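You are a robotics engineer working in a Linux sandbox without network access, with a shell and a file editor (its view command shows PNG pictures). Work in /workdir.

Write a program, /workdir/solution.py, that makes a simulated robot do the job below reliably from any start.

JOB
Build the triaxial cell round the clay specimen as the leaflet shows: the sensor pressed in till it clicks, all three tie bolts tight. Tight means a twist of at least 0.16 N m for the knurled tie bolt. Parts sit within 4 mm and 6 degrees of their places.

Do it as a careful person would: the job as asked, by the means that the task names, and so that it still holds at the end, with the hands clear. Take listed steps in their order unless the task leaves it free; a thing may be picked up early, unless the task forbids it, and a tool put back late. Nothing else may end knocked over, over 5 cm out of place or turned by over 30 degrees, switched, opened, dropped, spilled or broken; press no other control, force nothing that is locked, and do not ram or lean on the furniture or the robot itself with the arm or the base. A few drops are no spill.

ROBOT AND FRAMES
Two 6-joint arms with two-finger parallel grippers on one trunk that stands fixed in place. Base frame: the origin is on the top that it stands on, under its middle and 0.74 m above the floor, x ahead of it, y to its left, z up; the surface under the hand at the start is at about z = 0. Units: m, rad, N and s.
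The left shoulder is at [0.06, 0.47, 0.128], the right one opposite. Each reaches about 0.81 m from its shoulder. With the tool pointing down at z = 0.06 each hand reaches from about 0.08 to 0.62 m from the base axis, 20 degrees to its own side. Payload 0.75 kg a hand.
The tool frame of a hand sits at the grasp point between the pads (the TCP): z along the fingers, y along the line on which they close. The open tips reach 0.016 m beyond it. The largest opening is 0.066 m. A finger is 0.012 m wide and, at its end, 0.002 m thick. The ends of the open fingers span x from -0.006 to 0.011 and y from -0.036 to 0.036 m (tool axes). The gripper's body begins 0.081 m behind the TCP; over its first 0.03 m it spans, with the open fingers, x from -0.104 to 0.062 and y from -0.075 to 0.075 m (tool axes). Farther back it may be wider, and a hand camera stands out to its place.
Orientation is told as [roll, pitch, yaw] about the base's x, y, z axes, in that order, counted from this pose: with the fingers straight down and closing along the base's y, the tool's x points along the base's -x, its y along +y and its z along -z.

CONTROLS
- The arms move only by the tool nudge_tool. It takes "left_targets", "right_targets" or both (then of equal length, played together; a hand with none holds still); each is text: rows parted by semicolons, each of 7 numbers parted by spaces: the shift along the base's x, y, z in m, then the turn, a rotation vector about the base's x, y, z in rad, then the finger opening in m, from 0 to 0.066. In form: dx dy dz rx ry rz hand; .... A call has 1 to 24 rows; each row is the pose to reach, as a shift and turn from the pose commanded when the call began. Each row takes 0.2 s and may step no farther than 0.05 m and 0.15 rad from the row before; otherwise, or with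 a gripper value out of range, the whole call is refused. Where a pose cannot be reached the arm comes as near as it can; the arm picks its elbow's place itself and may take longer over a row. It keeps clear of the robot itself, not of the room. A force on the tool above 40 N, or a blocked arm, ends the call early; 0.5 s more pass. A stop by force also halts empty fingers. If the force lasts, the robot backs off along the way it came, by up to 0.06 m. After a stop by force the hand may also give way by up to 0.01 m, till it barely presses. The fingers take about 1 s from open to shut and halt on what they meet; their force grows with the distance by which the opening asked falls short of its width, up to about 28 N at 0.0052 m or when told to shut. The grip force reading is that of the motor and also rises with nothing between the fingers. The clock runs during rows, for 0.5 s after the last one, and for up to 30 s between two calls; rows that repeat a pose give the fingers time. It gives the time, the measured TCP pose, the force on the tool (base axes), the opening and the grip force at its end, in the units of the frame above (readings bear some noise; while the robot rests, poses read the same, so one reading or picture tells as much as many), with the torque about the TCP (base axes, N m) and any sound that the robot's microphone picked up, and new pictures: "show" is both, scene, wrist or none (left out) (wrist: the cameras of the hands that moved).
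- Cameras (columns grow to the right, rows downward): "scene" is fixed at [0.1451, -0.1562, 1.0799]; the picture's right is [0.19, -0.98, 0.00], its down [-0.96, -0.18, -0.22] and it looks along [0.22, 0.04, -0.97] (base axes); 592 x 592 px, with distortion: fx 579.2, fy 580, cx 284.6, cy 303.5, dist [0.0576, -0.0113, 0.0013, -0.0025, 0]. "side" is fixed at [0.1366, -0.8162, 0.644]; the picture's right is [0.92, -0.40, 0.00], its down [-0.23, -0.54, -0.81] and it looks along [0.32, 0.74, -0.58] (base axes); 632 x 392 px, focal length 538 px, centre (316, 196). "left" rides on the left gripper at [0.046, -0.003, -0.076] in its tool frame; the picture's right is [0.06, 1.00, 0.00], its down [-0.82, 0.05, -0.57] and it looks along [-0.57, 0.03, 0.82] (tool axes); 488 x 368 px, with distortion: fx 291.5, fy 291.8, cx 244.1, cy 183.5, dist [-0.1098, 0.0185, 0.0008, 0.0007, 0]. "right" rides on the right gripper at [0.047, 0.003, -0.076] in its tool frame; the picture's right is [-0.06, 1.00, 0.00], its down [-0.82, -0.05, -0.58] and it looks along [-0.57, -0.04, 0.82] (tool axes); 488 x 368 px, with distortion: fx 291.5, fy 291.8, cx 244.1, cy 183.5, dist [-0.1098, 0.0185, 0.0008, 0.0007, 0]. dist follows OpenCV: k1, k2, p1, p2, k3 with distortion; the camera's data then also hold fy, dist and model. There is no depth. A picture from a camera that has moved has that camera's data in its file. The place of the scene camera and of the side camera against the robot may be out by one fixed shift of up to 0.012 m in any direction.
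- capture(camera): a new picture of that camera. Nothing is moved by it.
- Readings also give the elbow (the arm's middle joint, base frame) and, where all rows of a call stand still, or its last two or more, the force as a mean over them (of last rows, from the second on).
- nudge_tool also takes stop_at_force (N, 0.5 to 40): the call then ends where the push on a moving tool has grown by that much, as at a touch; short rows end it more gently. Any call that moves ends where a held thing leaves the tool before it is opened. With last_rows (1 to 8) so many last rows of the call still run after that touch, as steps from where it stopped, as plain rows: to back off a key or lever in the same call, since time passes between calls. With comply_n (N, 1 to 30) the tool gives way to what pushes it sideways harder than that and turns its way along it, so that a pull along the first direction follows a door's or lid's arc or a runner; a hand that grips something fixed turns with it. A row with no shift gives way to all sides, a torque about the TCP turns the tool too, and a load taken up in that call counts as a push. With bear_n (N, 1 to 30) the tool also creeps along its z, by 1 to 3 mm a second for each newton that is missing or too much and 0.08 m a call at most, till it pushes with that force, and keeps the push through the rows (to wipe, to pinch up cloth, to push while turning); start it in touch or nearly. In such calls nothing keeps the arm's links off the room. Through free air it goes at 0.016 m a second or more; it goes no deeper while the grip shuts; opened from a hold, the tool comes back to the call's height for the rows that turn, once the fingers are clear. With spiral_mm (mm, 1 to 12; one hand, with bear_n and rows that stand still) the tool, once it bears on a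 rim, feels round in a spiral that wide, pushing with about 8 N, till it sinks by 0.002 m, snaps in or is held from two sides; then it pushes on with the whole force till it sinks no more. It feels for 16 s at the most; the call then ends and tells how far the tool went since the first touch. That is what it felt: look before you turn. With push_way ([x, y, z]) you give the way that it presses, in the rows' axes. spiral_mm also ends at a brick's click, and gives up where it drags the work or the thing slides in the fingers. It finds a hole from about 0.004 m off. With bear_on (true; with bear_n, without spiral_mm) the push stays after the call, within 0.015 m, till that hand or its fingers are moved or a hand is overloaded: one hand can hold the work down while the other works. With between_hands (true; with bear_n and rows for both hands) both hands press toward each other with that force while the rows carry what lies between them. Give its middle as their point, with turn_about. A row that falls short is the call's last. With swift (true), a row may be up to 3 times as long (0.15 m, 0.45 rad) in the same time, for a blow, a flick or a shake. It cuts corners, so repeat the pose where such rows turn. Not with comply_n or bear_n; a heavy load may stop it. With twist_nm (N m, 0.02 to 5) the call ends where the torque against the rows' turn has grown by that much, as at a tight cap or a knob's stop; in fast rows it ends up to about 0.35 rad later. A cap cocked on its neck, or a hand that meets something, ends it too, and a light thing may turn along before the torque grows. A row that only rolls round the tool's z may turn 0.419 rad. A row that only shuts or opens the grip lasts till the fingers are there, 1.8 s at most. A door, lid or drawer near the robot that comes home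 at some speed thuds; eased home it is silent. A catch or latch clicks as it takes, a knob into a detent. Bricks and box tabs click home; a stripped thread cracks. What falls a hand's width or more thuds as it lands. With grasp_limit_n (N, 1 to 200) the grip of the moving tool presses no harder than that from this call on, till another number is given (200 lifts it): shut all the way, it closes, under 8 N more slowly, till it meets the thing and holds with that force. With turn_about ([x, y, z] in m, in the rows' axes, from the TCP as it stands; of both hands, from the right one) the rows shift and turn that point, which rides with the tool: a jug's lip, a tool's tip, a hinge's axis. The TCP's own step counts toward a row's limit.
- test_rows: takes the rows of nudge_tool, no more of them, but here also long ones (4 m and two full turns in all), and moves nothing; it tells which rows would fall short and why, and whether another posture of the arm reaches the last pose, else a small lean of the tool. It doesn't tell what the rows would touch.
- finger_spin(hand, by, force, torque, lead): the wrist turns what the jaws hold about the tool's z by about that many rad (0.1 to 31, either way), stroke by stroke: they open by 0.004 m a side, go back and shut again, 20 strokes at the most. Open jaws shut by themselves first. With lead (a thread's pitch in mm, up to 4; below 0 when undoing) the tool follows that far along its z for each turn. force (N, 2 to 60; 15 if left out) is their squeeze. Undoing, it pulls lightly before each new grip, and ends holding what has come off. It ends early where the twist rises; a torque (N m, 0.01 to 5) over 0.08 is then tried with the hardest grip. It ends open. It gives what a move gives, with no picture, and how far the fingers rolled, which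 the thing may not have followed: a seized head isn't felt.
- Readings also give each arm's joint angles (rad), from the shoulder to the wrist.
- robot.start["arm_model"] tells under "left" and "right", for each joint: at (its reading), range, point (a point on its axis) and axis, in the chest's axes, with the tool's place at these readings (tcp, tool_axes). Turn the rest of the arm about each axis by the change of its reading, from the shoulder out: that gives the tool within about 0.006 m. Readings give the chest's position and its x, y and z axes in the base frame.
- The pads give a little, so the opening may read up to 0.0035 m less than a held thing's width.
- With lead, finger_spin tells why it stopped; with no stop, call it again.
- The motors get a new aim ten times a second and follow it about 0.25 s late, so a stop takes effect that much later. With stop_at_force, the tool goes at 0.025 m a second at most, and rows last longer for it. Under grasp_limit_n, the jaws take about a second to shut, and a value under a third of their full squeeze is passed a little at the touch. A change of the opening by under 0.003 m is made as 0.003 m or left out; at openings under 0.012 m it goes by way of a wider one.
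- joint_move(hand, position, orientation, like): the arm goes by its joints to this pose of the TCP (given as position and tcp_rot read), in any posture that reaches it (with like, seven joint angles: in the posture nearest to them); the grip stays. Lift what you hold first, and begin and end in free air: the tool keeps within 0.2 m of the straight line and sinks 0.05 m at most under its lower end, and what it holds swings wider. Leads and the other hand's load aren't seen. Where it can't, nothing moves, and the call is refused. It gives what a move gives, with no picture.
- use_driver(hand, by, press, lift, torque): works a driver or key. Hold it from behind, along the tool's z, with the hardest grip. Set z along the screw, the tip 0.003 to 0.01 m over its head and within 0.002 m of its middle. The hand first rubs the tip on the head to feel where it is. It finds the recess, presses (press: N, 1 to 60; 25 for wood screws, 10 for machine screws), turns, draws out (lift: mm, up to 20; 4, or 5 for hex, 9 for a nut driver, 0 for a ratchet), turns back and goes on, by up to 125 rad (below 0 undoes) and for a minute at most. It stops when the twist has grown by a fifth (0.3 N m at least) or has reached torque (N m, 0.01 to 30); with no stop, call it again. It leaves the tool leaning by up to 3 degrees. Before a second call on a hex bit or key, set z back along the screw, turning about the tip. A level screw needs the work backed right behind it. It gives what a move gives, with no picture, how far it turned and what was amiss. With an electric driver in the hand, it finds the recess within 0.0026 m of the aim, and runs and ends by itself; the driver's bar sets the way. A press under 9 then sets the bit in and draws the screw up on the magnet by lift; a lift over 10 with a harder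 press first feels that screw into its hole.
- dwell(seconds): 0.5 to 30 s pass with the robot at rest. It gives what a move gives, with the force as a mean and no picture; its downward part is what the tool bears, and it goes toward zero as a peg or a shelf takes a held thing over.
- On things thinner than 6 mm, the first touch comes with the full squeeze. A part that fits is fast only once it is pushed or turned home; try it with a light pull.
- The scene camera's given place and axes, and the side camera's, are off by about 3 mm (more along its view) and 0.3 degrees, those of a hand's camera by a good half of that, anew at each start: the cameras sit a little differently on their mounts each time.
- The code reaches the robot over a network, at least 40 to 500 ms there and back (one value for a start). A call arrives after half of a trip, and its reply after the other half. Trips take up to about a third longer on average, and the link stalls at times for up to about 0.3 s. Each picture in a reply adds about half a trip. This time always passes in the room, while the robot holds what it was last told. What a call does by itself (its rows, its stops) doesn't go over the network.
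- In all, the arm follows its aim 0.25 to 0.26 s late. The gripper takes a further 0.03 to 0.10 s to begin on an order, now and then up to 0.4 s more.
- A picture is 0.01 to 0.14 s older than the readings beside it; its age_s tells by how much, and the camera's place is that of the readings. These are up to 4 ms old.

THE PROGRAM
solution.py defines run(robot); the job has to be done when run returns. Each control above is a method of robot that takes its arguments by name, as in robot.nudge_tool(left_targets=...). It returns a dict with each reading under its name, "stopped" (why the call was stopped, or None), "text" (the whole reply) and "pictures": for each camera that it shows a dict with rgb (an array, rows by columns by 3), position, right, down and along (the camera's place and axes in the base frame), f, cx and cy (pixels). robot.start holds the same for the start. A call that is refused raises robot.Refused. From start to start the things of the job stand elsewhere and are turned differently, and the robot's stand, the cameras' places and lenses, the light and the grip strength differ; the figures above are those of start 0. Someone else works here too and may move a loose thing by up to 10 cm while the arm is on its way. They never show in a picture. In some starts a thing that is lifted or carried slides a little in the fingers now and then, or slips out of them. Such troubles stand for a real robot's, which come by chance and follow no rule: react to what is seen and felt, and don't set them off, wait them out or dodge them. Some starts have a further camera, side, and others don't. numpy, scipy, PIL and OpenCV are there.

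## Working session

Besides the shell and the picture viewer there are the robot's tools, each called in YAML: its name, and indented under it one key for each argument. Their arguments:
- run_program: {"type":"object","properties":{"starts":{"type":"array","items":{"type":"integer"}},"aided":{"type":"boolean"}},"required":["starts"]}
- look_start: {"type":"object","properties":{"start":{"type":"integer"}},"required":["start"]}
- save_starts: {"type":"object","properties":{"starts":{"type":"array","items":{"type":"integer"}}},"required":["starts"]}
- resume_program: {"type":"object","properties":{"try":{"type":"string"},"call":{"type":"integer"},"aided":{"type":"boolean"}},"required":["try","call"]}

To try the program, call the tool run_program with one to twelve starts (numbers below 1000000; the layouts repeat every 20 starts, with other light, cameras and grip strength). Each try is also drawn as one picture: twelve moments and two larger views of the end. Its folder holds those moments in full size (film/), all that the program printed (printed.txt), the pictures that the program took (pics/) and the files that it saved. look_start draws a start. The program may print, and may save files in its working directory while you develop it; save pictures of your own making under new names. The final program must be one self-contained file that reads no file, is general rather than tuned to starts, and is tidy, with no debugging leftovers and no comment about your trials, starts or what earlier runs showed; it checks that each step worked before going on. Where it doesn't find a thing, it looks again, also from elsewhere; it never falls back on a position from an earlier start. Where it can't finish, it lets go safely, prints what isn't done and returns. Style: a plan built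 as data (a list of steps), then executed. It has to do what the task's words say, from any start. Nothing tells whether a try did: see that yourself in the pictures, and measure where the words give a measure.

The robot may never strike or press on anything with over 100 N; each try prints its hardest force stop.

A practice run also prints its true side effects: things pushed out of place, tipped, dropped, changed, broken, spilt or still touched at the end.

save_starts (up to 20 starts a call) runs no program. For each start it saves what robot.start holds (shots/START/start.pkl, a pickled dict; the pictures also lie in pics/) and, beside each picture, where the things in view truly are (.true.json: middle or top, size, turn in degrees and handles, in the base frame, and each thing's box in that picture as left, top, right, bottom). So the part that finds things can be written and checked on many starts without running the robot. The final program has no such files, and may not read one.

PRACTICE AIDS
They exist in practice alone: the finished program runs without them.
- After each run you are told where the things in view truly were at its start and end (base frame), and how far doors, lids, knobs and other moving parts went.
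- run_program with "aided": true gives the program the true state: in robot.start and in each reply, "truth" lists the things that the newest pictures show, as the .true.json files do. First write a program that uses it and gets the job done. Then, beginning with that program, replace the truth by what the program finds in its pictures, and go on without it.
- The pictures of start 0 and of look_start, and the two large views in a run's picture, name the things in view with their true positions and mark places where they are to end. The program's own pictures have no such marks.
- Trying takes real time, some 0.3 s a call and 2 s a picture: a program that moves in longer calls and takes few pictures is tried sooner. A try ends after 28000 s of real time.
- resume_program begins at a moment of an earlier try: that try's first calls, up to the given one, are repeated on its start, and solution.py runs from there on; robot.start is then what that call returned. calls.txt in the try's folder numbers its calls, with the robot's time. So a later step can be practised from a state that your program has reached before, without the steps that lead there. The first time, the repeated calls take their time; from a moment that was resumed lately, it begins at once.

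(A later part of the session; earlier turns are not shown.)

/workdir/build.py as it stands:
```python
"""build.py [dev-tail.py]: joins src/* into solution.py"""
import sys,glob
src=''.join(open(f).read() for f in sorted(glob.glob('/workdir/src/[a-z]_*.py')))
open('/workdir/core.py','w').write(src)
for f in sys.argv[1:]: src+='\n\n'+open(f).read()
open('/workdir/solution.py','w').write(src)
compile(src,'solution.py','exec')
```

```bash
cd /workdir && cat src/h_job.py
```

```text
# ---------------------------------------------------------------- the plan

# The seat is given in the frame of what the part is on; the approach lists the offsets through which it comes in.
Step = namedtuple('Step', 'work part on seat approach')


def plan():
    """The steps of the leaflet. All three bolts are started before the first is made tight."""
    def step(work, part, seat, approach=(), on='base'):
        return Step(work, part, on, shift(seat * MM), np.reshape(approach, (-1, 3)) * MM)

    bolts = [(f'bolt {k + 1}', insert, level(bearing(insert))) for k, insert in enumerate(INSERTS)]
    return [step('press in', 'sensor', PORT + 18 * Z, [26 * Z, 17 * Z]),
            step('stack', 'stone 1', PEDESTAL_TOP * Z, [18 * Z, 8 * Z]),
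            step('stack', 'clay', 50 * Z, [18 * Z, 8 * Z]),
            step('stack', 'stone 2', 120 * Z, [18 * Z, 8 * Z]),
            step('stack', 'cap', 128 * Z, [18 * Z, 8 * Z]),
            step('fit', 'tube', GASKET_TOP * Z, [134 * Z, 60 * Z, 13 * Z]),
            step('fit', 'head', 150 * Z, [22 * Z, 13 * Z]),
            *[step('start', bolt, insert - 4 * Z, [out * outward + 11 * Z for out in (24, 17, 8, 0)])
              for bolt, insert, outward in bolts],
            *[step('tighten', bolt, insert - 10 * Z) for bolt, insert, _ in bolts],
            step('fit', 'ram', -6 * Z, [60 * Z, 49 * Z], on='head')]


# ---------------------------------------------------------------- getting about and searching

# Where each hand looks at first: the point (mirrored for the right hand), the heading and the tilt in degrees.
SURVEY = [('base', 0, 10), ('base', 50, -10), ('base', -50, 0), ((0.48, 0.12), 0, 0), ((0.52, 0.38), 20, 0),
          ((0.28, 0.42), 80, -15), ((0.16, 0.24), -70, -15), ((0.15, 0.05), -20, -10)]
SURVEY_HEIGHT = 0.23


class Rover:
    """Takes the arms about the table, and keeps track of where the parts are."""

    def __init__(self, robot):
        self.world = World(robot.start)
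        self.arms, self.planner = Arms(robot, self.world), Planner(self.world)
        self.eyes = Eyes(self.world, self.arms)

    def travel(self, hand, route):
        stopped = self.arms.drive(hand, route)
        if stopped:
            raise Trouble(f'the {hand} arm was stopped on its way: {stopped}')

    def park(self, hand):
        goal = from_polar(hand, [0.6 * np.sign(SHOULDER[hand][1]), 0.24, 0.3, 0, 0, 0])
        if gap(self.world.tool(hand), goal)[0] > 0.02:
            self.go(hand, goal, may_park=False)

    def go(self, hand, goal, may_park=True):
        """Goes to a frame by a clear way. If there is none the other arm leaves, and a narrower way will do."""
        try:
            route = self.planner.route(hand, goal)
        except Trouble:
            if may_park:
                self.park(OTHER[hand])
                return self.go(hand, goal, may_park=False)
            route = self.planner.route(hand, goal, 0.4 * WAY_MARGIN)
        self.travel(hand, route)

    def make_room(self, hand, tools):
        """Sends the other arm away if this one would come near it at these frames."""
        (centres, radii), (others, sizes) = self.planner.balls(hand, tools), self.planner.balls(OTHER[hand])
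        if (cdist(centres, others) - radii[:, None] - sizes).min() < ARM_MARGIN + WAY_MARGIN:
            self.park(OTHER[hand])

    def lend_eye(self, hand, target, tools):
        """Has the other hand watch a point from the side. Gives the cameras to use.

        It keeps clear of these frames of the working arm, and of that arm's way back from the last one.
        """
        helper, planner = OTHER[hand], self.planner
        tools = np.vstack([tools[-1] @ shift(np.outer([-1, -0.5], STAND_OFF * Z)), tools])
        busy = planner.balls(hand, np.vstack([tools, self.world.tool(hand)[None]]))
        options = planner.viewpoints(helper, target, (0.15, 0.19, 0.24, 0.3, 0.37))
        sights = (options @ self.world.value[helper, 'lens'])[:, :3, 3] - target
        own = (tools[-1] @ self.world.value[hand, 'lens'])[:3, 3] - target
        alike = (sights @ own / norm(sights, axis=1) / norm(own)) ** 2
        rays = target + np.linspace(0.2, 1, 9)[:, None, None] * sights
        room = (cdist(rays.reshape(-1, 3), busy[0]) - busy[1]).min(1).reshape(9, len(sights))
        screened = (room.min(0) < 12 * MM) + 0.7 * (self.world.solids().distance(rays).min(0) < 5 * MM)
        far_from_now = joint_length(self.world.angles_for(helper, options) - self.world.angles[helper])
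        costs = (5 * norm(sights, axis=1) + 1.5 * alike + 2 * screened + 0.7 * far_from_now
                 + 1.5 * np.abs(sights[:, 2] / norm(sights, axis=1) - 0.5))
        with suppress(Trouble):
            self.travel(helper, planner.route(helper, planner.first_clear(helper, options, costs, busy)))
            return [hand, helper]
        self.make_room(hand, tools)
        return [hand]

    def look_at(self, hand, target, heading, tilt, distances=(0.3, 0.36, 0.42)):
        """A picture of a point from high up, as nearly with that heading and tilt as can be; None if out of reach."""
        tools = self.planner.viewpoints(hand, target, distances, SURVEY_HEIGHT)
        _, _, height, headings, tilts, _ = to_polar(hand, tools).T
        costs = np.abs(headings - np.radians(heading)) + 2 * np.abs(tilts - np.radians(tilt)) + 4 * height
        with suppress(Trouble):
            self.go(hand, self.planner.first_clear(hand, tools, costs, None))
            return self.eyes.look(hand)

    def find(self, name, views, ways, hints=()):
        """Finds a part in pictures; with the rack come the bolts that stand in it."""
        if self.eyes.find(name, views, ways, hints) and name == 'rack':
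            for k, socket in enumerate(BOLT_SOCKETS):
                pose = self.world.pose('rack') @ shift(np.r_[socket, RACK_TOP] * MM)
                self.world.add(f'bolt {k + 1}', BOLT, pose, spread([4, 4, 0.3], [5, 5, 0]))
                for view in self.eyes.recall(views):
                    self.eyes.track(view, f'bolt {k + 1}')

    def search(self, name, views, ways, hints=()):
        """Looks for a part from one place after another, first round the hints, till a close look bears a find out."""
        places = list(table_grid(0.2, (0.13, -0.45), (0.6, 0.4)))
        if hints:
            near = hints[0][:3, 3] * (X + Y)
            places = [near, near] + sorted(places, key=lambda place: norm(place - near))
        for attempt, place in enumerate(places):
            if name not in self.world.shape:
                self.find(name, views, ways, hints if attempt < 4 else ())
            found = name in self.world.shape
            place = carry(self.world.pose(name), SHAPES[name].spots[0].point)[0] if found else place
            hand = min(HANDS, key=lambda hand: norm(place - SHOULDER[hand]))
            view = self.look_at(hand, place, (0, 60, -60)[attempt % 3], -10, (0.24, 0.3, 0.36))
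            if view:
                views.append(view)
                if found and self.eyes.evidence(view, name, self.world.pose(name))[0] > 0.05:
                    return
            self.world.forget(name)
        raise Trouble(f'the {name} is nowhere to be seen')

    def survey(self):
        """Finds all parts, and learns the errors of both arms from what their cameras show."""
        world = self.world
        for hand in HANDS:
            self.arms.anchor(hand)
            self.park(hand)
        views = [self.eyes.view('scene')]
        wanted = ['leaflet'] + [name for name in SHAPES if name != 'leaflet' and SHAPES[name] is not BOLT]
        for name in wanted:
            if name not in FAINT:
                self.find(name, views, [name == 'sensor'])
        if 'base' not in world.shape:
            self.search('base', views, [False])
        for hand in HANDS:
            side = np.sign(SHOULDER[hand][1])
            for point, heading, tilt in SURVEY:
                target = world.pose('base')[:3, 3] if point == 'base' else np.array([point[0], side * point[1], 0.02])
                views += filter(None, [self.look_at(hand, target, side * heading, tilt)])
        for name in wanted:
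            if name not in world.shape:
                self.find(name, views, [name == 'sensor'])
        for name in wanted[1:]:
            votes = [self.eyes.evidence(view, name, world.pose(name))[0]
                     for view in self.eyes.recall(views) if name in world.shape]
            if sum(votes) < 0.8 and not (name == 'rack' and votes):
                self.search(name, views, [name == 'sensor'])

    def find_again(self, name, hints=()):
        """For a part that is not where it was thought to be."""
        hints = [self.world.pose(name), *hints]
        self.world.forget(name)
        ways = [False, True] if name.split()[0] in LONG_PARTS else [False]
        self.search(name, [self.eyes.look('scene')], ways, hints)
        self.world.loosen(name, resting_spread(self.world.pose(name), 2.5, 40))

    def check_table(self):
        """Finds those loose parts again that have gone missing from the pictures."""
        self.eyes.look('scene')
        for name in SHAPES:
            loose = name not in SCENERY and not self.world.holder[name]
            if loose and (name not in self.world.shape or self.eyes.missed[name] > 2):
                self.find_again(name)


# ---------------------------------------------------------------- the job

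ATTEMPTS = 6
# How far past its seat a part is aimed, and how far aside and above it may then seem to be. A seat that centres the
# part allows more aside. A part of the stack is let go just over its seat, since a push would drag those below it.
Landing = namedtuple('Landing', 'beyond aside proud')
LANDINGS = {work: Landing(*np.array(millimetres) * MM) for work, millimetres in {
    'stack': (-1.3, 1.3, 3.5), 'fit': (1.5, 5, 1.2), 'press in': (1.5, 3.5, 4), 'start': (1.5, 5, 1.5),
    'put down': (1.5, 5, 2)}.items()}
TABLE_APPROACH = np.outer([LIFT, LIFT - 4 * MM], Z)
THREAD_LEAD = 1 * MM / (2 * np.pi)
FREE_TURN, FULL_TURN, MOST_TURN = 34, 40, 62       # rad; a started bolt has about six turns to go
START_TURN, SHORT_STROKE, PROOF_TURN = 2.5, 0.75, 3.5


class Job(Rover):
    """Carries the steps out. Seats are passed on as functions, since each picture refines them."""

    def __init__(self, robot):
        super().__init__(robot)
        self.busy, self.width = None, 0        # the hand that is round a part, and the part's width there
        self.origin = {}                       # where each part was taken from
        self.fast = set()                      # the parts that no longer come out of their seats
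        self.turned = Counter()                # how far each bolt has been turned
        self.works = {'stack': self.stand, 'fit': self.stand, 'press in': self.press_in,
                      'start': self.start, 'tighten': self.tighten}

    # ---- taking and letting go

    def holds(self):
        return abs(self.world.opening[self.busy] - self.width) < 4 * MM

    def see(self, name, cameras):
        """Looks with these cameras; says whether one of them shows the part."""
        return any([self.eyes.look(camera).seen[name] for camera in cameras])

    def see_held(self, name, cameras, moved=CREEP):
        """Measures how a part sits in the hand."""
        if not self.holds():
            raise Trouble(f'the {name} has left the hand')
        self.world.loosen(name, moved, self.world.pads(name))
        self.see(name, cameras)

    def is_fast(self, name):
        """Whether a held part is fast in its seat: the sensor once it has clicked, a bolt if it stays at a pull."""
        world, arms, hand = self.world, self.arms, self.busy
        if SHAPES[name] is SENSOR and ('snap' in arms.heard or 'click' in arms.heard):
            self.fast.add(name)
        threads = carry(world.pose('base'), (INSERTS - 7 * Z) * MM)
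        if SHAPES[name] is BOLT and norm(threads - world.pose(name)[:3, 3], axis=1).min() < 12 * MM:
            before = world.tool(hand)
            arms.line(hand, shift(7 * MM * Z) @ before, 0.003, free=False)
            if self.holds() and (world.tool(hand) - before)[2, 3] < 3.5 * MM:
                self.fast.add(name)
                arms.line(hand, before, 0.003, free=False)
        return name in self.fast

    def reach_for(self, name, choice):
        """Brings the open fingers round a part, looking on the way."""
        world, arms, hand, shape = self.world, self.arms, choice.hand, SHAPES[name]
        above_part = axis_ends(shape)[1, 2] - shape.grip.height + 14 * MM

        def backed_off(distance):
            return world.pose(name) @ choice.grasp @ shift(-distance * Z)

        self.make_room(hand, np.array([backed_off(0), backed_off(STAND_OFF), shift(LIFT * Z) @ backed_off(0)]))
        self.planner.tried[hand].append(backed_off(0))
        arms.jaws[hand] = choice.opening
        self.go(hand, backed_off(STAND_OFF))
        self.busy, self.width, expected = hand, choice.width, world.pose(name)
        for distance, then in ((STAND_OFF, above_part), (above_part, 0), (0, None)):
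            if self.eyes.look(hand).seen[name] is False or gap(expected, world.pose(name))[0] > 12 * MM:
                raise Trouble(f'the {name} is not where it was')
            if distance < STAND_OFF:
                arms.settle(hand, backed_off(distance), 1.2 * MM, free=distance > 0)
            if then is not None and arms.line(hand, backed_off(then), free=then > 0):
                raise Trouble(f'the hand was stopped on its way to the {name}')

    def shut(self, name):
        self.arms.grip(self.busy, 0, grasp_limit_n=SHAPES[name].grip.squeeze)
        if not self.holds():
            raise Trouble(f'the fingers have missed the {name}')

    def take(self, step, choice):
        name, hand = step.part, choice.hand
        self.reach_for(name, choice)
        self.shut(name)
        if name not in self.origin or not self.is_near_seat(step):
            self.origin[name] = self.world.pose(name)
        self.world.grasp(name, hand)
        if self.is_near_seat(step):
            self.back_out(step)
        else:
            self.arms.line(hand, shift(LIFT * Z) @ self.world.tool(hand), free=False)
        self.see_held(name, [hand], GIVE)

    def withdraw(self):
        """Draws the open hand back along its fingers, as far as the arm gets."""
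        hand, self.busy = self.busy, None
        tools = self.world.tool(hand) @ shift(-np.linspace(0, STAND_OFF, 15)[:, None] * Z)
        self.arms.line(hand, tools[np.cumprod(self.planner.ease(hand, tools[1:]) > -0.02).sum()])
        self.arms.jaws[hand] = WIDE_OPEN

    def let_go(self, name):
        self.world.hand_over(name, None)
        self.arms.grip(self.busy, release_opening(SHAPES[name]))
        self.world.loosen(name, spread(0.7, [12, 12, 5]))
        self.world.loosen('base', SHOVE / 3)
        self.withdraw()

    # ---- bringing a part to a seat

    def seat(self, step):
        """Where a part is to go. A bolt comes in lined up with its slot in the head plate."""
        seat = self.world.pose(step.on) @ step.seat
        if step.work == 'start':
            way = min(carry(inv(seat) @ self.world.pose('head'), SLOTS * MM), key=lambda way: norm(way[:2]))
            seat = seat @ exp6(np.r_[0 * Z, np.cross(Z, way / norm(way))])
        return seat

    def approach(self, step):
        return step.approach @ self.world.pose(step.on)[:3, :3].T

    def misses(self, name, pose):
        """How far the lower and the upper end of a part are from where a pose has them."""
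        ends = axis_ends(SHAPES[name])
        return carry(self.world.pose(name), ends) - carry(pose, ends)

    def is_near_seat(self, step):
        ways = np.vstack([self.approach(step), 0 * Z])
        return norm(self.misses(step.part, self.seat(step))[0] - ways, axis=1).min() < 40 * MM

    def tool_for(self, name, pose):
        return pose @ inv(self.world.value[name])

    def hover(self, name, seat, way, cameras, within=1.2 * MM):
        """Holds a part at an offset from its seat, correcting by what the cameras show."""
        for _ in range(3):
            ends = carry(self.world.value[name], axis_ends(SHAPES[name]))
            self.arms.settle(self.busy, self.tool_for(name, shift(way) @ seat()), within, ends)
            self.see_held(name, cameras)
            miss = stray(self.misses(name, shift(way) @ seat()))
            if miss < 1.2 * within:
                return
        if miss > 3.5 * MM:
            raise Trouble(f'the {name} cannot be held true to its seat')

    def bring(self, name, seat, approach, turning=0):
        """Carries a held part through the offsets of its approach. Gives the cameras that watch it there."""
        arc = self.planner.swing(self.busy, name, seat(), inv(self.world.value[name]), turning)
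        tools = self.tool_for(name, np.vstack([shift(approach) @ seat(), seat() @ sweep(arc)]))
        cameras = self.lend_eye(self.busy, seat()[:3, 3] + approach[0, 2] / 2.5 * Z, tools)
        above = shift(12 * MM * Z) @ tools[0]
        self.go(self.busy, above if self.planner.ease(self.busy, above) > 0.02 else tools[0])
        self.see_held(name, cameras)
        for k, way in enumerate(approach):
            if self.eyes.missed['base'] > 2:
                raise Trouble('the base is not where it was')
            self.hover(name, seat, way, cameras, (1.2 if k else 2.5) * MM)
        return cameras

    def lower(self, name, seat, hover, cameras, work):
        """Lowers a part till it stands on its seat. If it lands beside it, it is lifted and aimed against that miss."""
        (beyond, aside, proud), aim = LANDINGS[work], np.zeros(3)
        for attempt in range(8):
            above = self.misses(name, seat())[:, 2].min()
            for height in [*np.arange(above - 14 * MM, 4 * MM, -14 * MM), -beyond]:
                self.arms.line(self.busy, self.tool_for(name, shift(aim + height * Z) @ seat()), 0.005, free=False)
                if self.misses(name, seat())[:, 2].min() > height + 6 * MM:
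                    break
            self.see_held(name, cameras)
            misses, eased_by = self.misses(name, seat()), 0.15 * MM * attempt
            above, twisted = misses[:, 2].min(), abs(log6(inv(seat()) @ self.world.pose(name))[5])
            centred = norm(misses[0, :2]) < aside + eased_by and twisted * BOLT_CIRCLE < 1.4 + eased_by / MM
            if centred and above < proud + 0.3 * beyond:
                return
            if centred and above < proud + 4 * MM and beyond < 4 * MM:
                beyond = min(beyond + above - proud / 2, 5 * MM)
                continue
            if self.is_fast(name):
                return
            rise = hover[2] - self.misses(name, seat())[:, 2].min()
            self.arms.line(self.busy, shift(rise * Z) @ self.world.tool(self.busy), free=False)
            aim -= np.clip(misses[0] * (X + Y), -3 * MM, 3 * MM) / (attempt + 2.5)
            self.hover(name, seat, aim + hover, cameras)
            beyond = LANDINGS[work].beyond
        raise Trouble(f'the {name} does not go down on its seat')

    def back_out(self, step):
        """Takes a held part back through the offsets of its approach."""
        if self.is_fast(step.part):
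            self.let_go(step.part)
            raise Trouble(f'the {step.part} is already fast in its seat')
        ways = np.vstack([self.approach(step), 0 * Z])
        now = self.misses(step.part, self.seat(step))[0]
        start = self.world.tool(self.busy)
        nearest = norm(ways - now, axis=1).argmin()
        for way in ways[:min(nearest + 1, len(ways) - 1)][::-1]:
            self.arms.line(self.busy, shift(way - ways[nearest] + (ways[nearest] - now) * Z) @ start, 0.007, free=False)

    def put_down(self, name, spot):
        """Sets a held part down away from the cell."""
        cameras = self.bring(name, lambda: spot, TABLE_APPROACH)
        self.lower(name, lambda: spot, TABLE_APPROACH[-1], cameras, 'put down')
        self.let_go(name)
        self.see(name, cameras)

    def fetch(self, step, turning=0):
        """Takes a part, by way of the table if no one grasp will do, and holds it over its seat."""
        name, planner, world = step.part, self.planner, self.world
        task = self.seat(step), self.approach(step), turning
        for stopovers in range(2 * (not world.in_hand(name))):
            endings = planner.endings(name, world.pose(name), *task)
            choice = planner.choose(name, world.pose(name), endings)
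            if choice.cost < np.inf:
                self.take(step, choice)
                break
            if stopovers:
                raise Trouble(f'no hand can bring the {name} to its place')
            choice, spot = planner.stopover(name, endings)
            self.take(step, choice)
            self.put_down(name, spot)
        turned = planner.best_turn(name, *task)

        def seat():
            return self.seat(step) @ turned

        return seat, self.bring(name, seat, *task[1:])

    # ---- the kinds of work

    def stand(self, step):
        name = step.part
        seat, cameras = self.fetch(step)
        self.lower(name, seat, step.approach[-1], cameras, step.work)
        self.let_go(name)
        if step.work == 'stack':
            self.world.value[name] = shift(-self.misses(name, seat())[0] * Z) @ self.world.pose(name)
        if not self.see(name, cameras):
            raise Trouble(f'the {name} is not to be seen on its seat')
        if norm(self.misses(name, seat())[0]) > 2.7 * MM or gap(seat(), self.world.pose(name))[1] > 0.07:
            raise Trouble(f'the {name} does not sit true')
        self.world.hand_over(name, 'base')

    def press_in(self, step):
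        """Presses the sensor into its port, harder each time, till it clicks."""
        name, forces = step.part, [15, 19, 23]
        if name not in self.fast:
            seat, cameras = self.fetch(step)
            self.lower(name, seat, step.approach[-1], cameras, step.work)
            while not self.is_fast(name):
                if not forces:
                    raise Trouble(f'the {name} has not clicked')
                self.arms.push(self.busy, -forces.pop(0) * Z, self.world.pose(name)[:3, 3])
                self.world.loosen('base', SHOVE)
                self.see_held(name, cameras, GIVE)
            self.let_go(name)
            self.see(name, cameras)
        self.world.hand_over(name, 'base')

    def pin(self, step):
        """A bolt whose thread has caught stands on the axis of its insert."""
        world = self.world
        height = (inv(world.pose('base')) @ world.pose(step.part))[2, 3]
        on_axis = shift(step.seat[:3, 3] * (X + Y) + height * Z)
        world.add(step.part, BOLT, on_axis, spread([0.3, 0.3, 2], [2, 2, 0]), 'base')
        world.loosen('base', SHOVE)
        world.loosen('head', spread([0.5, 0.5, 0.1], [2, 2, 15]))

    def start(self, step):
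        """Puts a bolt in and turns it till its thread has caught, which a light pull tells."""
        name, world, arms = step.part, self.world, self.arms
        if name in self.fast:
            return self.pin(step)
        seat, cameras = self.fetch(step, START_TURN)
        hand = self.busy
        for _ in range(3):
            self.lower(name, seat, step.approach[-1], cameras, step.work)
            axis, grasp = seat(), inv(seat()) @ world.tool(hand)
            angle = self.planner.swing(hand, name, axis, grasp, START_TURN)
            arms.circle(hand, shift(-2 * MM * Z) @ axis, grasp, -angle, free=False)
            caught = self.is_fast(name)
            if caught:
                self.pin(step)
                arms.grip(hand, release_opening(BOLT))
            arms.circle(hand, shift(3 * MM * Z) @ axis, rigid(turn(Z, -angle)) @ grasp, angle, free=caught)
            if caught:
                self.withdraw()
                if self.see(name, cameras):
                    return
                self.fast.remove(name)
                raise Trouble(f'the {name} does not stand in its insert')
            self.see_held(name, cameras)
        raise Trouble(f'the thread of the {name} does not catch')

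    def stroke(self, name, grasp, angle):
        """Grips a bolt, turns it, lets go and swings back. Gives the angle that the hand went through."""
        world, arms, hand = self.world, self.arms, self.busy
        arms.settle(hand, world.pose(name) @ grasp, 1.2 * MM)
        self.shut(name)
        axis = world.pose(name)
        arms.circle(hand, axis, grasp, -angle, free=False)
        strayed = norm((world.tool(hand) @ inv(grasp) - axis)[:2, 3])
        arms.grip(hand, release_opening(BOLT))
        made = angle / 2 - wrap(bearing((inv(axis) @ world.tool(hand))[:3, 1]) - bearing(grasp[:3, 1]) + angle / 2)
        arms.circle(hand, axis, rigid(turn(Z, -made)) @ grasp, made, 0.021)
        world.loosen(name, spread([0, 0, 0.2 + 0.15 * made], 0))
        world.loosen('base', SHOVE * max(1, strayed / (2 * MM)))
        return made

    def tighten(self, step):
        """Runs a bolt down in long strokes and ends with short ones, since long slipping would drag the base.

        It is tight once it is down and sinks no more: the fingers then slip, which takes about twice the twist asked.
        """
        name, world, history = step.part, self.world, []
        self.pin(step)
        choice, arc = self.planner.choose_for_turning(name, self.seat(step))
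        tools = world.pose(name) @ sweep(arc) @ choice.grasp
        cameras = self.lend_eye(choice.hand, carry(world.pose(name), BOLT.grip.floor * Z)[0], tools)
        self.reach_for(name, choice)
        while self.turned[name] < MOST_TURN:
            angle = min(arc, max(FREE_TURN - self.turned[name], SHORT_STROKE))
            made = self.stroke(name, choice.grasp, angle)
            self.turned[name] += made
            if made < 0.15 or not self.see(name, cameras):
                raise Trouble(f'the {name} cannot be followed on its way down')
            height = self.misses(name, self.seat(step))[0, 2]
            history.append((self.turned[name], height))
            earlier = [before for turned, before in history if turned < self.turned[name] - PROOF_TURN]
            at_rest = earlier and earlier[-1] - height < 0.4 * THREAD_LEAD * PROOF_TURN
            if at_rest and self.turned[name] > FULL_TURN and height < 4 * MM:
                return self.withdraw()
        raise Trouble(f'the {name} does not get tight')

    # ---- trying again

    def recover(self, step, put_back):
        """After trouble, gets the hand clear. A part that is still held is backed out, and put back if asked."""
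        name, world, hand = step.part, self.world, self.busy
        if world.in_hand(name) and self.holds():
            if self.is_near_seat(step):
                self.back_out(step)
            if put_back:
                self.put_down(name, self.origin[name])
            return
        if world.in_hand(name):
            world.add(name, SHAPES[name], shift(world.pose(name)[:3, 3] * (X + Y)), SHOVE)
        if hand:
            self.arms.grip(hand, release_opening(SHAPES[name]))
            self.withdraw()
        if step.work != 'tighten':
            self.find_again(name, [self.origin.get(name, world.pose(name)), self.seat(step)])

    def carry_out(self, step):
        """Says whether the step could be done. If not, the hands end empty."""
        for attempt in range(ATTEMPTS):
            try:
                if attempt:
                    self.recover(step, put_back=attempt % 2 == 0)
                self.check_table()
                self.works[step.work](step)
                return True
            except Trouble as trouble:
                print(f'{step.work} {step.part}: {trouble}')
        with suppress(Trouble):
            self.recover(step, put_back=True)
        return False


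def run(robot):
    job, steps = Job(robot), plan()
    try:
        job.survey()
        while steps and job.carry_out(steps[0]):
            steps.pop(0)
        for hand in HANDS:
            job.park(hand)
    except Trouble as trouble:
        print(trouble)
    print('Not done: ' + ', '.join(f'{step.work} {step.part}' for step in steps) if steps else 'The cell is built.')
```

```bash
cd /workdir && python3 build.py && wc -l solution.py && cp solution.py old/solution_035.py && cp -r src old/src_035 && grep -n "open(\|pickle\|truth\|DEV\|dev" solution.py | head; python3 -m pyflakes solution.py 2>/dev/null | head; md5sum solution.py; head -40 solution.py
```

```text
2016 solution.py
67:    """The six standard deviations of a pose."""
62db5b5e1ce133f9e92b943d5eac97c6  solution.py
"""Builds the triaxial cell round the clay specimen, in the order of the leaflet.

One Kalman filter holds the pose of every part and the errors of the arms and cameras. It is fed
by fitting the outlines of the parts to the edges in the pictures. Each part is looked at before
it is taken, in the hand, over its seat and after it is let go; the free hand lends its camera.
"""
import itertools
from collections import Counter, namedtuple
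from contextlib import suppress
from functools import cache, cached_property

import cv2
import numpy as np
from numpy.linalg import inv, norm
from scipy.spatial.distance import cdist
from scipy.spatial.transform import Rotation

MM = 0.001
X, Y, Z = np.eye(3)


class Trouble(Exception):
    """A step did not go as planned."""


# ---------------------------------------------------------------- frames

def skew(v):
    return np.array([[0, -v[2], v[1]], [v[2], 0, -v[0]], [-v[1], v[0], 0]])


def turn(axis, angle):
    """The rotation about an axis, for one angle or many."""
    angle = np.asarray(angle)[..., None, None]
    return np.eye(3) + np.sin(angle) * skew(axis) + (1 - np.cos(angle)) * (skew(axis) @ skew(axis))


def rigid(rotation=np.eye(3), position=np.zeros(3)):
    frame = np.zeros(np.broadcast_shapes(np.shape(rotation)[:-2], np.shape(position)[:-1]) + (4, 4))
    frame[..., :3, :3], frame[..., :3, 3], frame[..., 3, 3] = rotation, position, 1
```

run_program:
  starts: [703,704,705,708,709,713,714,717,718,700,702,719]
  aided: false

```text
start 703: the program ran to its end; ended at 2097 s after 1063 calls; force stops 0; side effects: none; picture: runs/035_start703/film.png
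truly, at the start (base frame, m): triaxial cell base middle [0.361, -0.094, 0.021], turned -96.0 degrees; porous stone middle [0.125, 0.011, 0.004], turned 102.0 degrees; clay specimen middle [0.469, 0.079, 0.035], turned -65.0 degrees; porous stone middle [0.178, 0.347, 0.004], turned 44.0 degrees; loading cap middle [0.359, 0.069, 0.008], turned -138.0 degrees; clear tube middle [0.53, 0.184, 0.066], turned -60.0 degrees; head plate middle [0.297, 0.236, 0.018], turned -96.0 degrees; loading ram middle [0.276, -0.418, 0.038], turned -173.0 degrees; pressure sensor middle [0.51, -0.481, 0.012], turned 110.0 degrees; knurled tie bolt middle [0.455, -0.257, 0.095], turned -91.0 degrees; knurled tie bolt middle [0.453, -0.337, 0.095], turned -91.0 degrees; knurled tie bolt middle [0.452, -0.417, 0.095], turned -91.0 degrees; leaflet middle [0.61, -0.223, 0.133], turned -93.0 degrees; bolt rack middle [0.412, -0.336, 0.024], turned -91.0 degrees
truly, at the end (base frame, m): triaxial cell base middle [0.361, -0.094, 0.021], turned -96.0 degrees; porous stone middle [0.388, -0.097, 0.124], turned 44.0 degrees; clay specimen middle [0.387, -0.099, 0.085], turned -112.0 degrees; porous stone middle [0.388, -0.099, 0.046], turned 148.0 degrees; loading cap middle [0.388, -0.097, 0.136], turned 161.0 degrees; clear tube middle [0.388, -0.097, 0.09], turned -46.0 degrees; head plate middle [0.388, -0.097, 0.168], turned 144.0 degrees; loading ram middle [0.388, -0.096, 0.181], turned 173.0 degrees; pressure sensor middle [0.278, -0.085, 0.054], turned 84.0 degrees; knurled tie bolt middle [0.433, -0.101, 0.111], turned -58.0 degrees; knurled tie bolt middle [0.369, -0.055, 0.111], turned -2.0 degrees; knurled tie bolt middle [0.361, -0.134, 0.111], turned -25.0 degrees; bolt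 rack middle [0.412, -0.336, 0.024], turned -91.0 degrees
The cell is built.

start 704: the program ran to its end; ended at 1978 s after 991 calls; force stops 1, the hardest at 40 N; side effects: none; picture: runs/035_start704/film.png
truly, at the start (base frame, m): triaxial cell base middle [0.333, -0.1, 0.021], turned -90.0 degrees; porous stone middle [0.485, -0.045, 0.004], turned 171.0 degrees; clay specimen middle [0.487, 0.211, 0.035], turned -140.0 degrees; porous stone middle [0.111, -0.004, 0.004], turned 155.0 degrees; loading cap middle [0.219, 0.071, 0.008], turned 123.0 degrees; clear tube middle [0.294, 0.083, 0.066], turned 171.0 degrees; head plate middle [0.251, 0.27, 0.018], turned -73.0 degrees; loading ram middle [0.489, -0.138, 0.038], turned -169.0 degrees; pressure sensor middle [0.171, -0.155, 0.012], turned 163.0 degrees; knurled tie bolt middle [0.361, -0.317, 0.095], turned -103.0 degrees; knurled tie bolt middle [0.343, -0.395, 0.095], turned -103.0 degrees; knurled tie bolt middle [0.324, -0.473, 0.095], turned -103.0 degrees; bolt rack middle [0.302, -0.386, 0.024], turned -103.0 degrees; leaflet middle [0.654, -0.075, 0.133], turned -92.0 degrees
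truly, at the end (base frame, m): triaxial cell base middle [0.333, -0.1, 0.021], turned -90.0 degrees; porous stone middle [0.36, -0.101, 0.124], turned 101.0 degrees; clay specimen middle [0.361, -0.1, 0.085], turned -118.0 degrees; porous stone middle [0.364, -0.1, 0.046], turned 166.0 degrees; loading cap middle [0.361, -0.101, 0.136], turned -178.0 degrees; clear tube middle [0.36, -0.1, 0.09], turned -158.0 degrees; head plate middle [0.36, -0.1, 0.168], turned 150.0 degrees; loading ram middle [0.359, -0.1, 0.181], turned 132.0 degrees; pressure sensor middle [0.25, -0.1, 0.054], turned 114.0 degrees; knurled tie bolt middle [0.406, -0.1, 0.111], turned -110.0 degrees; knurled tie bolt middle [0.337, -0.06, 0.111], turned -64.0 degrees; knurled tie bolt middle [0.337, -0.14, 0.111], turned 109.0 degrees; bolt rack middle [0.302, -0.386, 0.024], turned -103.0 degrees
stack clay: the clay does not sit true
fit head: the head is not where it was
The cell is built.

start 705: the program ran to its end; ended at 2289 s after 1025 calls; force stops 0; side effects: none; picture: runs/035_start705/film.png
truly, at the start (base frame, m): triaxial cell base middle [0.329, -0.051, 0.021], turned -92.0 degrees; porous stone middle [0.264, 0.099, 0.004], turned 43.0 degrees; clay specimen middle [0.4, 0.122, 0.035], turned 162.0 degrees; porous stone middle [0.185, 0.142, 0.004], turned 33.0 degrees; loading cap middle [0.121, 0.342, 0.008], turned -17.0 degrees; clear tube middle [0.514, 0.104, 0.066], turned 173.0 degrees; head plate middle [0.353, 0.328, 0.018], turned 45.0 degrees; loading ram middle [0.431, -0.256, 0.038], turned -49.0 degrees; pressure sensor middle [0.271, -0.294, 0.02], turned 123.0 degrees; knurled tie bolt middle [0.33, -0.223, 0.095], turned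 -82.0 degrees; knurled tie bolt middle [0.341, -0.302, 0.095], turned -82.0 degrees; knurled tie bolt middle [0.353, -0.381, 0.095], turned -82.0 degrees; bolt rack middle [0.3, -0.308, 0.024], turned -82.0 degrees; leaflet middle [0.68, -0.046, 0.133], turned -88.0 degrees
truly, at the end (base frame, m): triaxial cell base middle [0.329, -0.051, 0.021], turned -92.0 degrees; porous stone middle [0.355, -0.052, 0.124], turned 60.0 degrees; clay specimen middle [0.355, -0.05, 0.085], turned 151.0 degrees; porous stone middle [0.355, -0.052, 0.046], turned 12.0 degrees; loading cap middle [0.356, -0.052, 0.136], turned 142.0 degrees; clear tube middle [0.356, -0.051, 0.09], turned 151.0 degrees; head plate middle [0.355, -0.051, 0.168], turned 28.0 degrees; loading ram middle [0.355, -0.051, 0.181], turned -40.0 degrees; pressure sensor middle [0.245, -0.048, 0.054], turned -24.0 degrees; knurled tie bolt middle [0.401, -0.053, 0.111], turned 9.0 degrees; knurled tie bolt middle [0.333, -0.011, 0.111], turned 18.0 degrees; knurled tie bolt middle [0.331, -0.091, 0.111], turned 123.0 degrees; bolt rack middle [0.3, -0.308, 0.024], turned -82.0 degrees
The cell is built.

start 708: the program ran to its end; ended at 2260 s after 1002 calls; force stops 0; side effects: none; picture: runs/035_start708/film.png
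truly, at the start (base frame, m): triaxial cell base middle [0.26, -0.032, 0.021], turned -171.0 degrees; porous stone middle [0.058, 0.178, 0.004], turned -28.0 degrees; clay specimen middle [0.044, 0.097, 0.035], turned 101.0 degrees; porous stone middle [0.14, 0.148, 0.004], turned 159.0 degrees; loading cap middle [0.354, 0.174, 0.008], turned -76.0 degrees; clear tube middle [0.279, 0.154, 0.066], turned -13.0 degrees; head plate middle [0.465, 0.324, 0.018], turned 8.0 degrees; loading ram middle [0.277, -0.43, 0.038], turned -170.0 degrees; pressure sensor middle [0.446, -0.07, 0.012], turned 33.0 degrees; knurled tie bolt middle [0.376, -0.195, 0.095], turned -91.0 degrees; knurled tie bolt middle [0.375, -0.275, 0.095], turned -91.0 degrees; knurled tie bolt middle [0.374, -0.355, 0.095], turned -91.0 degrees; bolt rack middle [0.334, -0.275, 0.024], turned -91.0 degrees; leaflet middle [0.617, -0.06, 0.133], turned -89.0 degrees
truly, at the end (base frame, m): triaxial cell base middle [0.26, -0.032, 0.021], turned -171.0 degrees; porous stone middle [0.265, -0.059, 0.124], turned 21.0 degrees; clay specimen middle [0.264, -0.059, 0.085], turned 97.0 degrees; porous stone middle [0.264, -0.059, 0.046], turned 168.0 degrees; loading cap middle [0.265, -0.059, 0.136], turned -47.0 degrees; clear tube middle [0.265, -0.058, 0.09], turned -45.0 degrees; head plate middle [0.265, -0.059, 0.168], turned -51.0 degrees; loading ram middle [0.265, -0.059, 0.181], turned 179.0 degrees; pressure sensor middle [0.247, 0.05, 0.054], turned 135.0 degrees; knurled tie bolt middle [0.272, -0.104, 0.111], turned -30.0 degrees; knurled tie bolt middle [0.3, -0.029, 0.111], turned -64.0 degrees; knurled tie bolt middle [0.222, -0.042, 0.111], turned 80.0 degrees
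The cell is built.

start 709: the program ran to its end; ended at 2329 s after 930 calls; force stops 0; side effects: none; picture: runs/035_start709/film.png
truly, at the start (base frame, m): triaxial cell base middle [0.364, -0.094, 0.021], turned -91.0 degrees; porous stone middle [0.311, 0.065, 0.004], turned 17.0 degrees; clay specimen middle [0.116, 0.197, 0.035], turned -50.0 degrees; porous stone middle [0.118, 0.054, 0.004], turned -173.0 degrees; loading cap middle [0.126, -0.022, 0.008], turned -54.0 degrees; clear tube middle [0.347, 0.214, 0.066], turned 32.0 degrees; head plate middle [0.233, 0.336, 0.018], turned -178.0 degrees; loading ram middle [0.519, -0.29, 0.038], turned 34.0 degrees; pressure sensor middle [0.236, -0.344, 0.012], turned 110.0 degrees; knurled tie bolt middle [0.441, -0.26, 0.095], turned -90.0 degrees; knurled tie bolt middle [0.441, -0.34, 0.095], turned -90.0 degrees; knurled tie bolt middle [0.441, -0.42, 0.095], turned -90.0 degrees; leaflet middle [0.623, -0.012, 0.133], turned -91.0 degrees; bolt rack middle [0.4, -0.34, 0.024], turned -90.0 degrees
truly, at the end (base frame, m): triaxial cell base middle [0.364, -0.094, 0.021], turned -91.0 degrees; porous stone middle [0.392, -0.094, 0.124], turned -13.0 degrees; clay specimen middle [0.392, -0.095, 0.085], turned 40.0 degrees; porous stone middle [0.391, -0.094, 0.046], turned 168.0 degrees; loading cap middle [0.392, -0.093, 0.136], turned 96.0 degrees; clear tube middle [0.391, -0.095, 0.09], turned -18.0 degrees; head plate middle [0.391, -0.095, 0.168], turned 29.0 degrees; loading ram middle [0.391, -0.095, 0.181], turned 53.0 degrees; pressure sensor middle [0.281, -0.093, 0.054], turned 119.0 degrees; knurled tie bolt middle [0.437, -0.095, 0.111], turned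 11.0 degrees; knurled tie bolt middle [0.368, -0.054, 0.111], turned -45.0 degrees; knurled tie bolt middle [0.367, -0.134, 0.111], turned -21.0 degrees; bolt rack middle [0.4, -0.34, 0.024], turned -90.0 degrees
fit head: the head is not where it was
The cell is built.

start 713: the program ran to its end; ended at 2423 s after 1004 calls; force stops 0; side effects: none; picture: runs/035_start713/film.png
truly, at the start (base frame, m): triaxial cell base middle [0.28, -0.037, 0.021], turned -94.0 degrees; porous stone middle [0.094, -0.16, 0.004], turned 70.0 degrees; clay specimen middle [0.112, -0.079, 0.035], turned 136.0 degrees; porous stone middle [0.103, 0.023, 0.004], turned 172.0 degrees; loading cap middle [0.174, 0.249, 0.008], turned 132.0 degrees; clear tube middle [0.454, 0.006, 0.066], turned 166.0 degrees; head plate middle [0.023, 0.215, 0.018], turned 119.0 degrees; loading ram middle [0.421, -0.18, 0.038], turned -108.0 degrees; pressure sensor middle [0.162, -0.307, 0.012], turned -24.0 degrees; knurled tie bolt middle [0.374, -0.289, 0.095], turned -91.0 degrees; knurled tie bolt middle [0.372, -0.369, 0.095], turned -91.0 degrees; knurled tie bolt middle [0.37, -0.449, 0.095], turned -91.0 degrees; bolt rack middle [0.331, -0.368, 0.024], turned -91.0 degrees; leaflet middle [0.625, -0.056, 0.133], turned -87.0 degrees
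truly, at the end (base frame, m): triaxial cell base middle [0.28, -0.037, 0.021], turned -94.0 degrees; porous stone middle [0.306, -0.039, 0.046], turned 36.0 degrees; clay specimen middle [0.307, -0.039, 0.085], turned 92.0 degrees; porous stone middle [0.307, -0.04, 0.124], turned 28.0 degrees; loading cap middle [0.306, -0.038, 0.136], turned 158.0 degrees; clear tube middle [0.307, -0.039, 0.09], turned -178.0 degrees; head plate middle [0.306, -0.039, 0.168], turned 146.0 degrees; loading ram middle [0.306, -0.04, 0.181], turned -103.0 degrees; pressure sensor middle [0.197, -0.031, 0.054], turned -11.0 degrees; knurled tie bolt middle [0.352, -0.042, 0.111], turned -54.0 degrees; knurled tie bolt middle [0.286, 0.002, 0.111], turned 4.0 degrees; knurled tie bolt middle [0.281, -0.077, 0.111], turned 116.0 degrees; bolt rack middle [0.331, -0.368, 0.024], turned -91.0 degrees
fit head: the head has left the hand
The cell is built.

start 714: the program ran to its end; ended at 2021 s after 841 calls; force stops 0; side effects: none; picture: runs/035_start714/film.png
truly, at the start (base frame, m): triaxial cell base middle [0.219, -0.005, 0.021], turned 84.0 degrees; porous stone middle [0.46, -0.075, 0.004], turned -58.0 degrees; clay specimen middle [0.478, 0.123, 0.035], turned 118.0 degrees; porous stone middle [0.382, -0.056, 0.004], turned -150.0 degrees; loading cap middle [0.22, 0.288, 0.008], turned -7.0 degrees; clear tube middle [0.36, 0.229, 0.066], turned -95.0 degrees; head plate middle [0.473, 0.254, 0.018], turned -7.0 degrees; loading ram middle [0.275, -0.4, 0.038], turned 179.0 degrees; pressure sensor middle [0.214, -0.278, 0.012], turned 19.0 degrees; knurled tie bolt middle [0.377, -0.176, 0.095], turned -86.0 degrees; knurled tie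 bolt middle [0.383, -0.256, 0.095], turned -86.0 degrees; knurled tie bolt middle [0.388, -0.336, 0.095], turned -86.0 degrees; bolt rack middle [0.341, -0.259, 0.024], turned -86.0 degrees; leaflet middle [0.615, -0.05, 0.133], turned -90.0 degrees
truly, at the end (base frame, m): triaxial cell base middle [0.219, -0.005, 0.021], turned 84.0 degrees; porous stone middle [0.193, -0.001, 0.046], turned 37.0 degrees; clay specimen middle [0.192, -0.003, 0.085], turned 72.0 degrees; porous stone middle [0.193, -0.002, 0.124], turned -116.0 degrees; loading cap middle [0.193, -0.002, 0.136], turned -24.0 degrees; clear tube middle [0.192, -0.002, 0.09], turned -130.0 degrees; head plate middle [0.193, -0.002, 0.168], turned -36.0 degrees; loading ram middle [0.193, -0.002, 0.181], turned -137.0 degrees; pressure sensor middle [0.302, -0.014, 0.054], turned 157.0 degrees; knurled tie bolt middle [0.147, 0.003, 0.111], turned -6.0 degrees; knurled tie bolt middle [0.212, -0.044, 0.111], turned -40.0 degrees; knurled tie bolt middle [0.22, 0.035, 0.111], turned -22.0 degrees
The cell is built.

start 717: the program ran to its end; ended at 2053 s after 942 calls; force stops 0; side effects: none; picture: runs/035_start717/film.png
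truly, at the start (base frame, m): triaxial cell base middle [0.38, -0.078, 0.021], turned 180.0 degrees; porous stone middle [0.121, 0.17, 0.004], turned 112.0 degrees; clay specimen middle [0.201, -0.027, 0.035], turned 110.0 degrees; porous stone middle [0.234, 0.101, 0.004], turned -94.0 degrees; loading cap middle [0.104, 0.036, 0.008], turned 14.0 degrees; clear tube middle [0.465, 0.196, 0.066], turned 69.0 degrees; head plate middle [0.339, 0.238, 0.018], turned 16.0 degrees; loading ram middle [0.245, -0.272, 0.038], turned 107.0 degrees; pressure sensor middle [0.359, -0.419, 0.02], turned -19.0 degrees; knurled tie bolt middle [0.481, -0.289, 0.095], turned -119.0 degrees; knurled tie bolt middle [0.442, -0.359, 0.095], turned -119.0 degrees; knurled tie bolt middle [0.403, -0.429, 0.095], turned -119.0 degrees; bolt rack middle [0.406, -0.339, 0.024], turned -119.0 degrees; leaflet middle [0.672, -0.078, 0.133], turned -90.0 degrees
truly, at the end (base frame, m): triaxial cell base middle [0.38, -0.078, 0.021], turned -180.0 degrees; porous stone middle [0.38, -0.104, 0.046], turned 82.0 degrees; clay specimen middle [0.381, -0.105, 0.085], turned 90.0 degrees; porous stone middle [0.382, -0.104, 0.124], turned -146.0 degrees; loading cap middle [0.381, -0.104, 0.136], turned -106.0 degrees; clear tube middle [0.381, -0.104, 0.09], turned 78.0 degrees; head plate middle [0.381, -0.105, 0.168], turned -60.0 degrees; loading ram middle [0.381, -0.104, 0.181], turned 87.0 degrees; pressure sensor middle [0.38, 0.005, 0.054], turned 169.0 degrees; knurled tie bolt middle [0.38, -0.151, 0.111], turned -62.0 degrees; knurled tie bolt middle [0.42, -0.082, 0.111], turned -105.0 degrees; knurled tie bolt middle [0.34, -0.082, 0.111], turned 60.0 degrees; bolt rack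 middle [0.406, -0.339, 0.024], turned -119.0 degrees
The cell is built.

start 718: the program ran to its end; ended at 1644 s after 832 calls; force stops 0; side effects: none; picture: runs/035_start718/film.png
truly, at the start (base frame, m): triaxial cell base middle [0.203, -0.048, 0.021], turned 176.0 degrees; porous stone middle [0.449, -0.1, 0.004], turned 11.0 degrees; clay specimen middle [0.389, -0.117, 0.035], turned 97.0 degrees; porous stone middle [0.223, 0.188, 0.004], turned 107.0 degrees; loading cap middle [0.431, 0.35, 0.008], turned -102.0 degrees; clear tube middle [0.301, 0.165, 0.066], turned 19.0 degrees; head plate middle [0.092, 0.287, 0.018], turned -157.0 degrees; loading ram middle [0.249, -0.316, 0.038], turned -90.0 degrees; pressure sensor middle [0.459, -0.499, 0.012], turned 102.0 degrees; knurled tie bolt middle [0.485, -0.262, 0.095], turned -104.0 degrees; knurled tie bolt middle [0.466, -0.34, 0.095], turned -104.0 degrees; knurled tie bolt middle [0.447, -0.418, 0.095], turned -104.0 degrees; bolt rack middle [0.426, -0.33, 0.024], turned -104.0 degrees; leaflet middle [0.66, -0.128, 0.133], turned -95.0 degrees
truly, at the end (base frame, m): triaxial cell base middle [0.203, -0.048, 0.021], turned 176.0 degrees; porous stone middle [0.201, -0.075, 0.046], turned -92.0 degrees; clay specimen middle [0.2, -0.074, 0.085], turned 114.0 degrees; porous stone middle [0.201, -0.074, 0.124], turned 34.0 degrees; loading cap middle [0.2, -0.074, 0.136], turned 174.0 degrees; clear tube middle [0.201, -0.075, 0.09], turned -26.0 degrees; head plate middle [0.201, -0.075, 0.168], turned 56.0 degrees; loading ram middle [0.201, -0.074, 0.181], turned -77.0 degrees; pressure sensor middle [0.208, 0.035, 0.054], turned -146.0 degrees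; knurled tie bolt middle [0.198, -0.121, 0.111], turned -30.0 degrees; knurled tie bolt middle [0.242, -0.054, 0.111], turned 10.0 degrees; knurled tie bolt middle [0.163, -0.049, 0.111], turned 27.0 degrees; bolt rack middle [0.426, -0.33, 0.024], turned -104.0 degrees
The cell is built.

start 700: the program ran to its end; ended at 2217 s after 1056 calls; force stops 3, the hardest at 40 N; side effects: none; picture: runs/035_start700/film.png
truly, at the start (base frame, m): triaxial cell base middle [0.457, -0.101, 0.021], turned 176.0 degrees; porous stone middle [0.239, -0.092, 0.004], turned 119.0 degrees; clay specimen middle [0.32, 0.24, 0.035], turned -28.0 degrees; porous stone middle [0.295, -0.016, 0.004], turned 157.0 degrees; loading cap middle [0.247, 0.26, 0.008], turned 69.0 degrees; clear tube middle [0.404, 0.082, 0.066], turned -60.0 degrees; head plate middle [0.485, 0.267, 0.018], turned -127.0 degrees; loading ram middle [0.209, -0.146, 0.038], turned -76.0 degrees; pressure sensor middle [0.192, -0.293, 0.012], turned 92.0 degrees; knurled tie bolt middle [0.494, -0.294, 0.095], turned -96.0 degrees; knurled tie bolt middle [0.486, -0.374, 0.095], turned -96.0 degrees; knurled tie bolt middle [0.477, -0.453, 0.095], turned -96.0 degrees; bolt rack middle [0.444, -0.37, 0.024], turned -96.0 degrees; leaflet middle [0.708, -0.154, 0.133], turned -93.0 degrees
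truly, at the end (base frame, m): triaxial cell base middle [0.456, -0.101, 0.021], turned 175.0 degrees; porous stone middle [0.455, -0.126, 0.046], turned -66.0 degrees; clay specimen middle [0.454, -0.127, 0.085], turned -83.0 degrees; porous stone middle [0.454, -0.127, 0.124], turned 126.0 degrees; loading cap middle [0.454, -0.127, 0.136], turned 15.0 degrees; clear tube middle [0.454, -0.127, 0.09], turned -84.0 degrees; head plate middle [0.454, -0.126, 0.168], turned 175.0 degrees; loading ram middle [0.454, -0.126, 0.181], turned -100.0 degrees; pressure sensor middle [0.464, -0.017, 0.054], turned 107.0 degrees; knurled tie bolt middle [0.45, -0.173, 0.111], turned -65.0 degrees; knurled tie bolt middle [0.496, -0.108, 0.111], turned -24.0 degrees; knurled tie bolt middle [0.417, -0.101, 0.111], turned -3.0 degrees; bolt rack middle [0.444, -0.37, 0.024], turned -96.0 degrees
stack stone 2: the stone 2 is not where it was
The cell is built.

start 702: the program ran to its end; ended at 553 s after 285 calls; force stops 0; side effects: none; picture: runs/035_start702/film.png
truly, at the start (base frame, m): triaxial cell base middle [0.414, -0.072, 0.021], turned -78.0 degrees; porous stone middle [0.149, -0.066, 0.004], turned -172.0 degrees; clay specimen middle [0.239, -0.109, 0.035], turned 3.0 degrees; porous stone middle [0.216, -0.043, 0.004], turned -22.0 degrees; loading cap middle [0.195, 0.157, 0.008], turned -55.0 degrees; clear tube middle [0.49, 0.122, 0.066], turned -17.0 degrees; head plate middle [0.526, 0.261, 0.018], turned 19.0 degrees; loading ram middle [0.587, -0.403, 0.038], turned 66.0 degrees; pressure sensor middle [0.18, -0.259, 0.012], turned 114.0 degrees; knurled tie bolt middle [0.444, -0.305, 0.095], turned -89.0 degrees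; knurled tie bolt middle [0.446, -0.385, 0.095], turned -89.0 degrees; knurled tie bolt middle [0.448, -0.465, 0.095], turned -89.0 degrees; bolt rack middle [0.404, -0.386, 0.024], turned -89.0 degrees; leaflet middle [0.682, -0.096, 0.133], turned -89.0 degrees
truly, at the end (base frame, m): triaxial cell base middle [0.414, -0.072, 0.021], turned -78.0 degrees; porous stone middle [0.44, -0.066, 0.046], turned -170.0 degrees; clay specimen middle [0.44, -0.067, 0.085], turned -5.0 degrees; porous stone middle [0.441, -0.066, 0.124], turned -41.0 degrees; loading cap middle [0.44, -0.067, 0.136], turned -71.0 degrees; clear tube middle [0.487, 0.06, 0.041], turned -18.0 degrees; head plate middle [0.526, 0.261, 0.018], turned 19.0 degrees; loading ram middle [0.587, -0.403, 0.038], turned 66.0 degrees; pressure sensor middle [0.333, -0.09, 0.054], turned 161.0 degrees; knurled tie bolt middle [0.444, -0.305, 0.095], turned -89.0 degrees; knurled tie bolt middle [0.446, -0.385, 0.095], turned -89.0 degrees; knurled tie bolt middle [0.448, -0.465, 0.095], turned -89.0 degrees; bolt rack middle [0.404, -0.386, 0.024], turned -89.0 degrees
fit tube: the left arm was stopped on its way: stopped in row 7 (left hand): the held thing left the tool; the commanded pose is now the measured one
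fit tube: the tube is not where it was
fit tube: the tube is not where it was
fit tube: the tube is not where it was
fit tube: the tube is not where it was
fit tube: the tube is not where it was
Not done: fit tube, fit head, start bolt 1, start bolt 2, start bolt 3, tighten bolt 1, tighten bolt 2, tighten bolt 3, fit ram

start 719: the program ran to its end; ended at 2744 s after 1178 calls; force stops 0; side effects: none; picture: runs/035_start719/film.png
truly, at the start (base frame, m): triaxial cell base middle [0.424, -0.047, 0.021], turned -95.0 degrees; porous stone middle [0.519, 0.346, 0.004], turned 26.0 degrees; clay specimen middle [0.593, 0.217, 0.035], turned -129.0 degrees; porous stone middle [0.351, 0.337, 0.004], turned 100.0 degrees; loading cap middle [0.295, 0.142, 0.008], turned 128.0 degrees; clear tube middle [0.17, 0.215, 0.066], turned 36.0 degrees; head plate middle [0.45, 0.221, 0.018], turned 9.0 degrees; loading ram middle [0.238, -0.312, 0.038], turned 61.0 degrees; pressure sensor middle [0.412, -0.288, 0.02], turned 64.0 degrees; knurled tie bolt middle [0.515, -0.232, 0.095], turned -92.0 degrees; knurled tie bolt middle [0.513, -0.313, 0.095], turned -92.0 degrees; knurled tie bolt middle [0.511, -0.393, 0.095], turned -92.0 degrees; bolt rack middle [0.472, -0.311, 0.024], turned -92.0 degrees; leaflet middle [0.671, -0.118, 0.133], turned -87.0 degrees
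truly, at the end (base frame, m): triaxial cell base middle [0.423, -0.047, 0.021], turned -94.0 degrees; porous stone middle [0.45, -0.049, 0.046], turned 70.0 degrees; clay specimen middle [0.451, -0.048, 0.085], turned -153.0 degrees; porous stone middle [0.451, -0.049, 0.124], turned 25.0 degrees; loading cap middle [0.451, -0.049, 0.136], turned 83.0 degrees; clear tube middle [0.45, -0.049, 0.09], turned 1.0 degrees; head plate middle [0.449, -0.049, 0.168], turned 25.0 degrees; loading ram middle [0.45, -0.049, 0.181], turned 7.0 degrees; pressure sensor middle [0.34, -0.04, 0.054], turned 65.0 degrees; knurled tie bolt middle [0.496, -0.052, 0.111], turned -5.0 degrees; knurled tie bolt middle [0.43, -0.007, 0.111], turned -5.0 degrees; knurled tie bolt middle [0.424, -0.087, 0.111], turned -24.0 degrees
stack stone 1: the stone 1 is not where it was
The cell is built.
```

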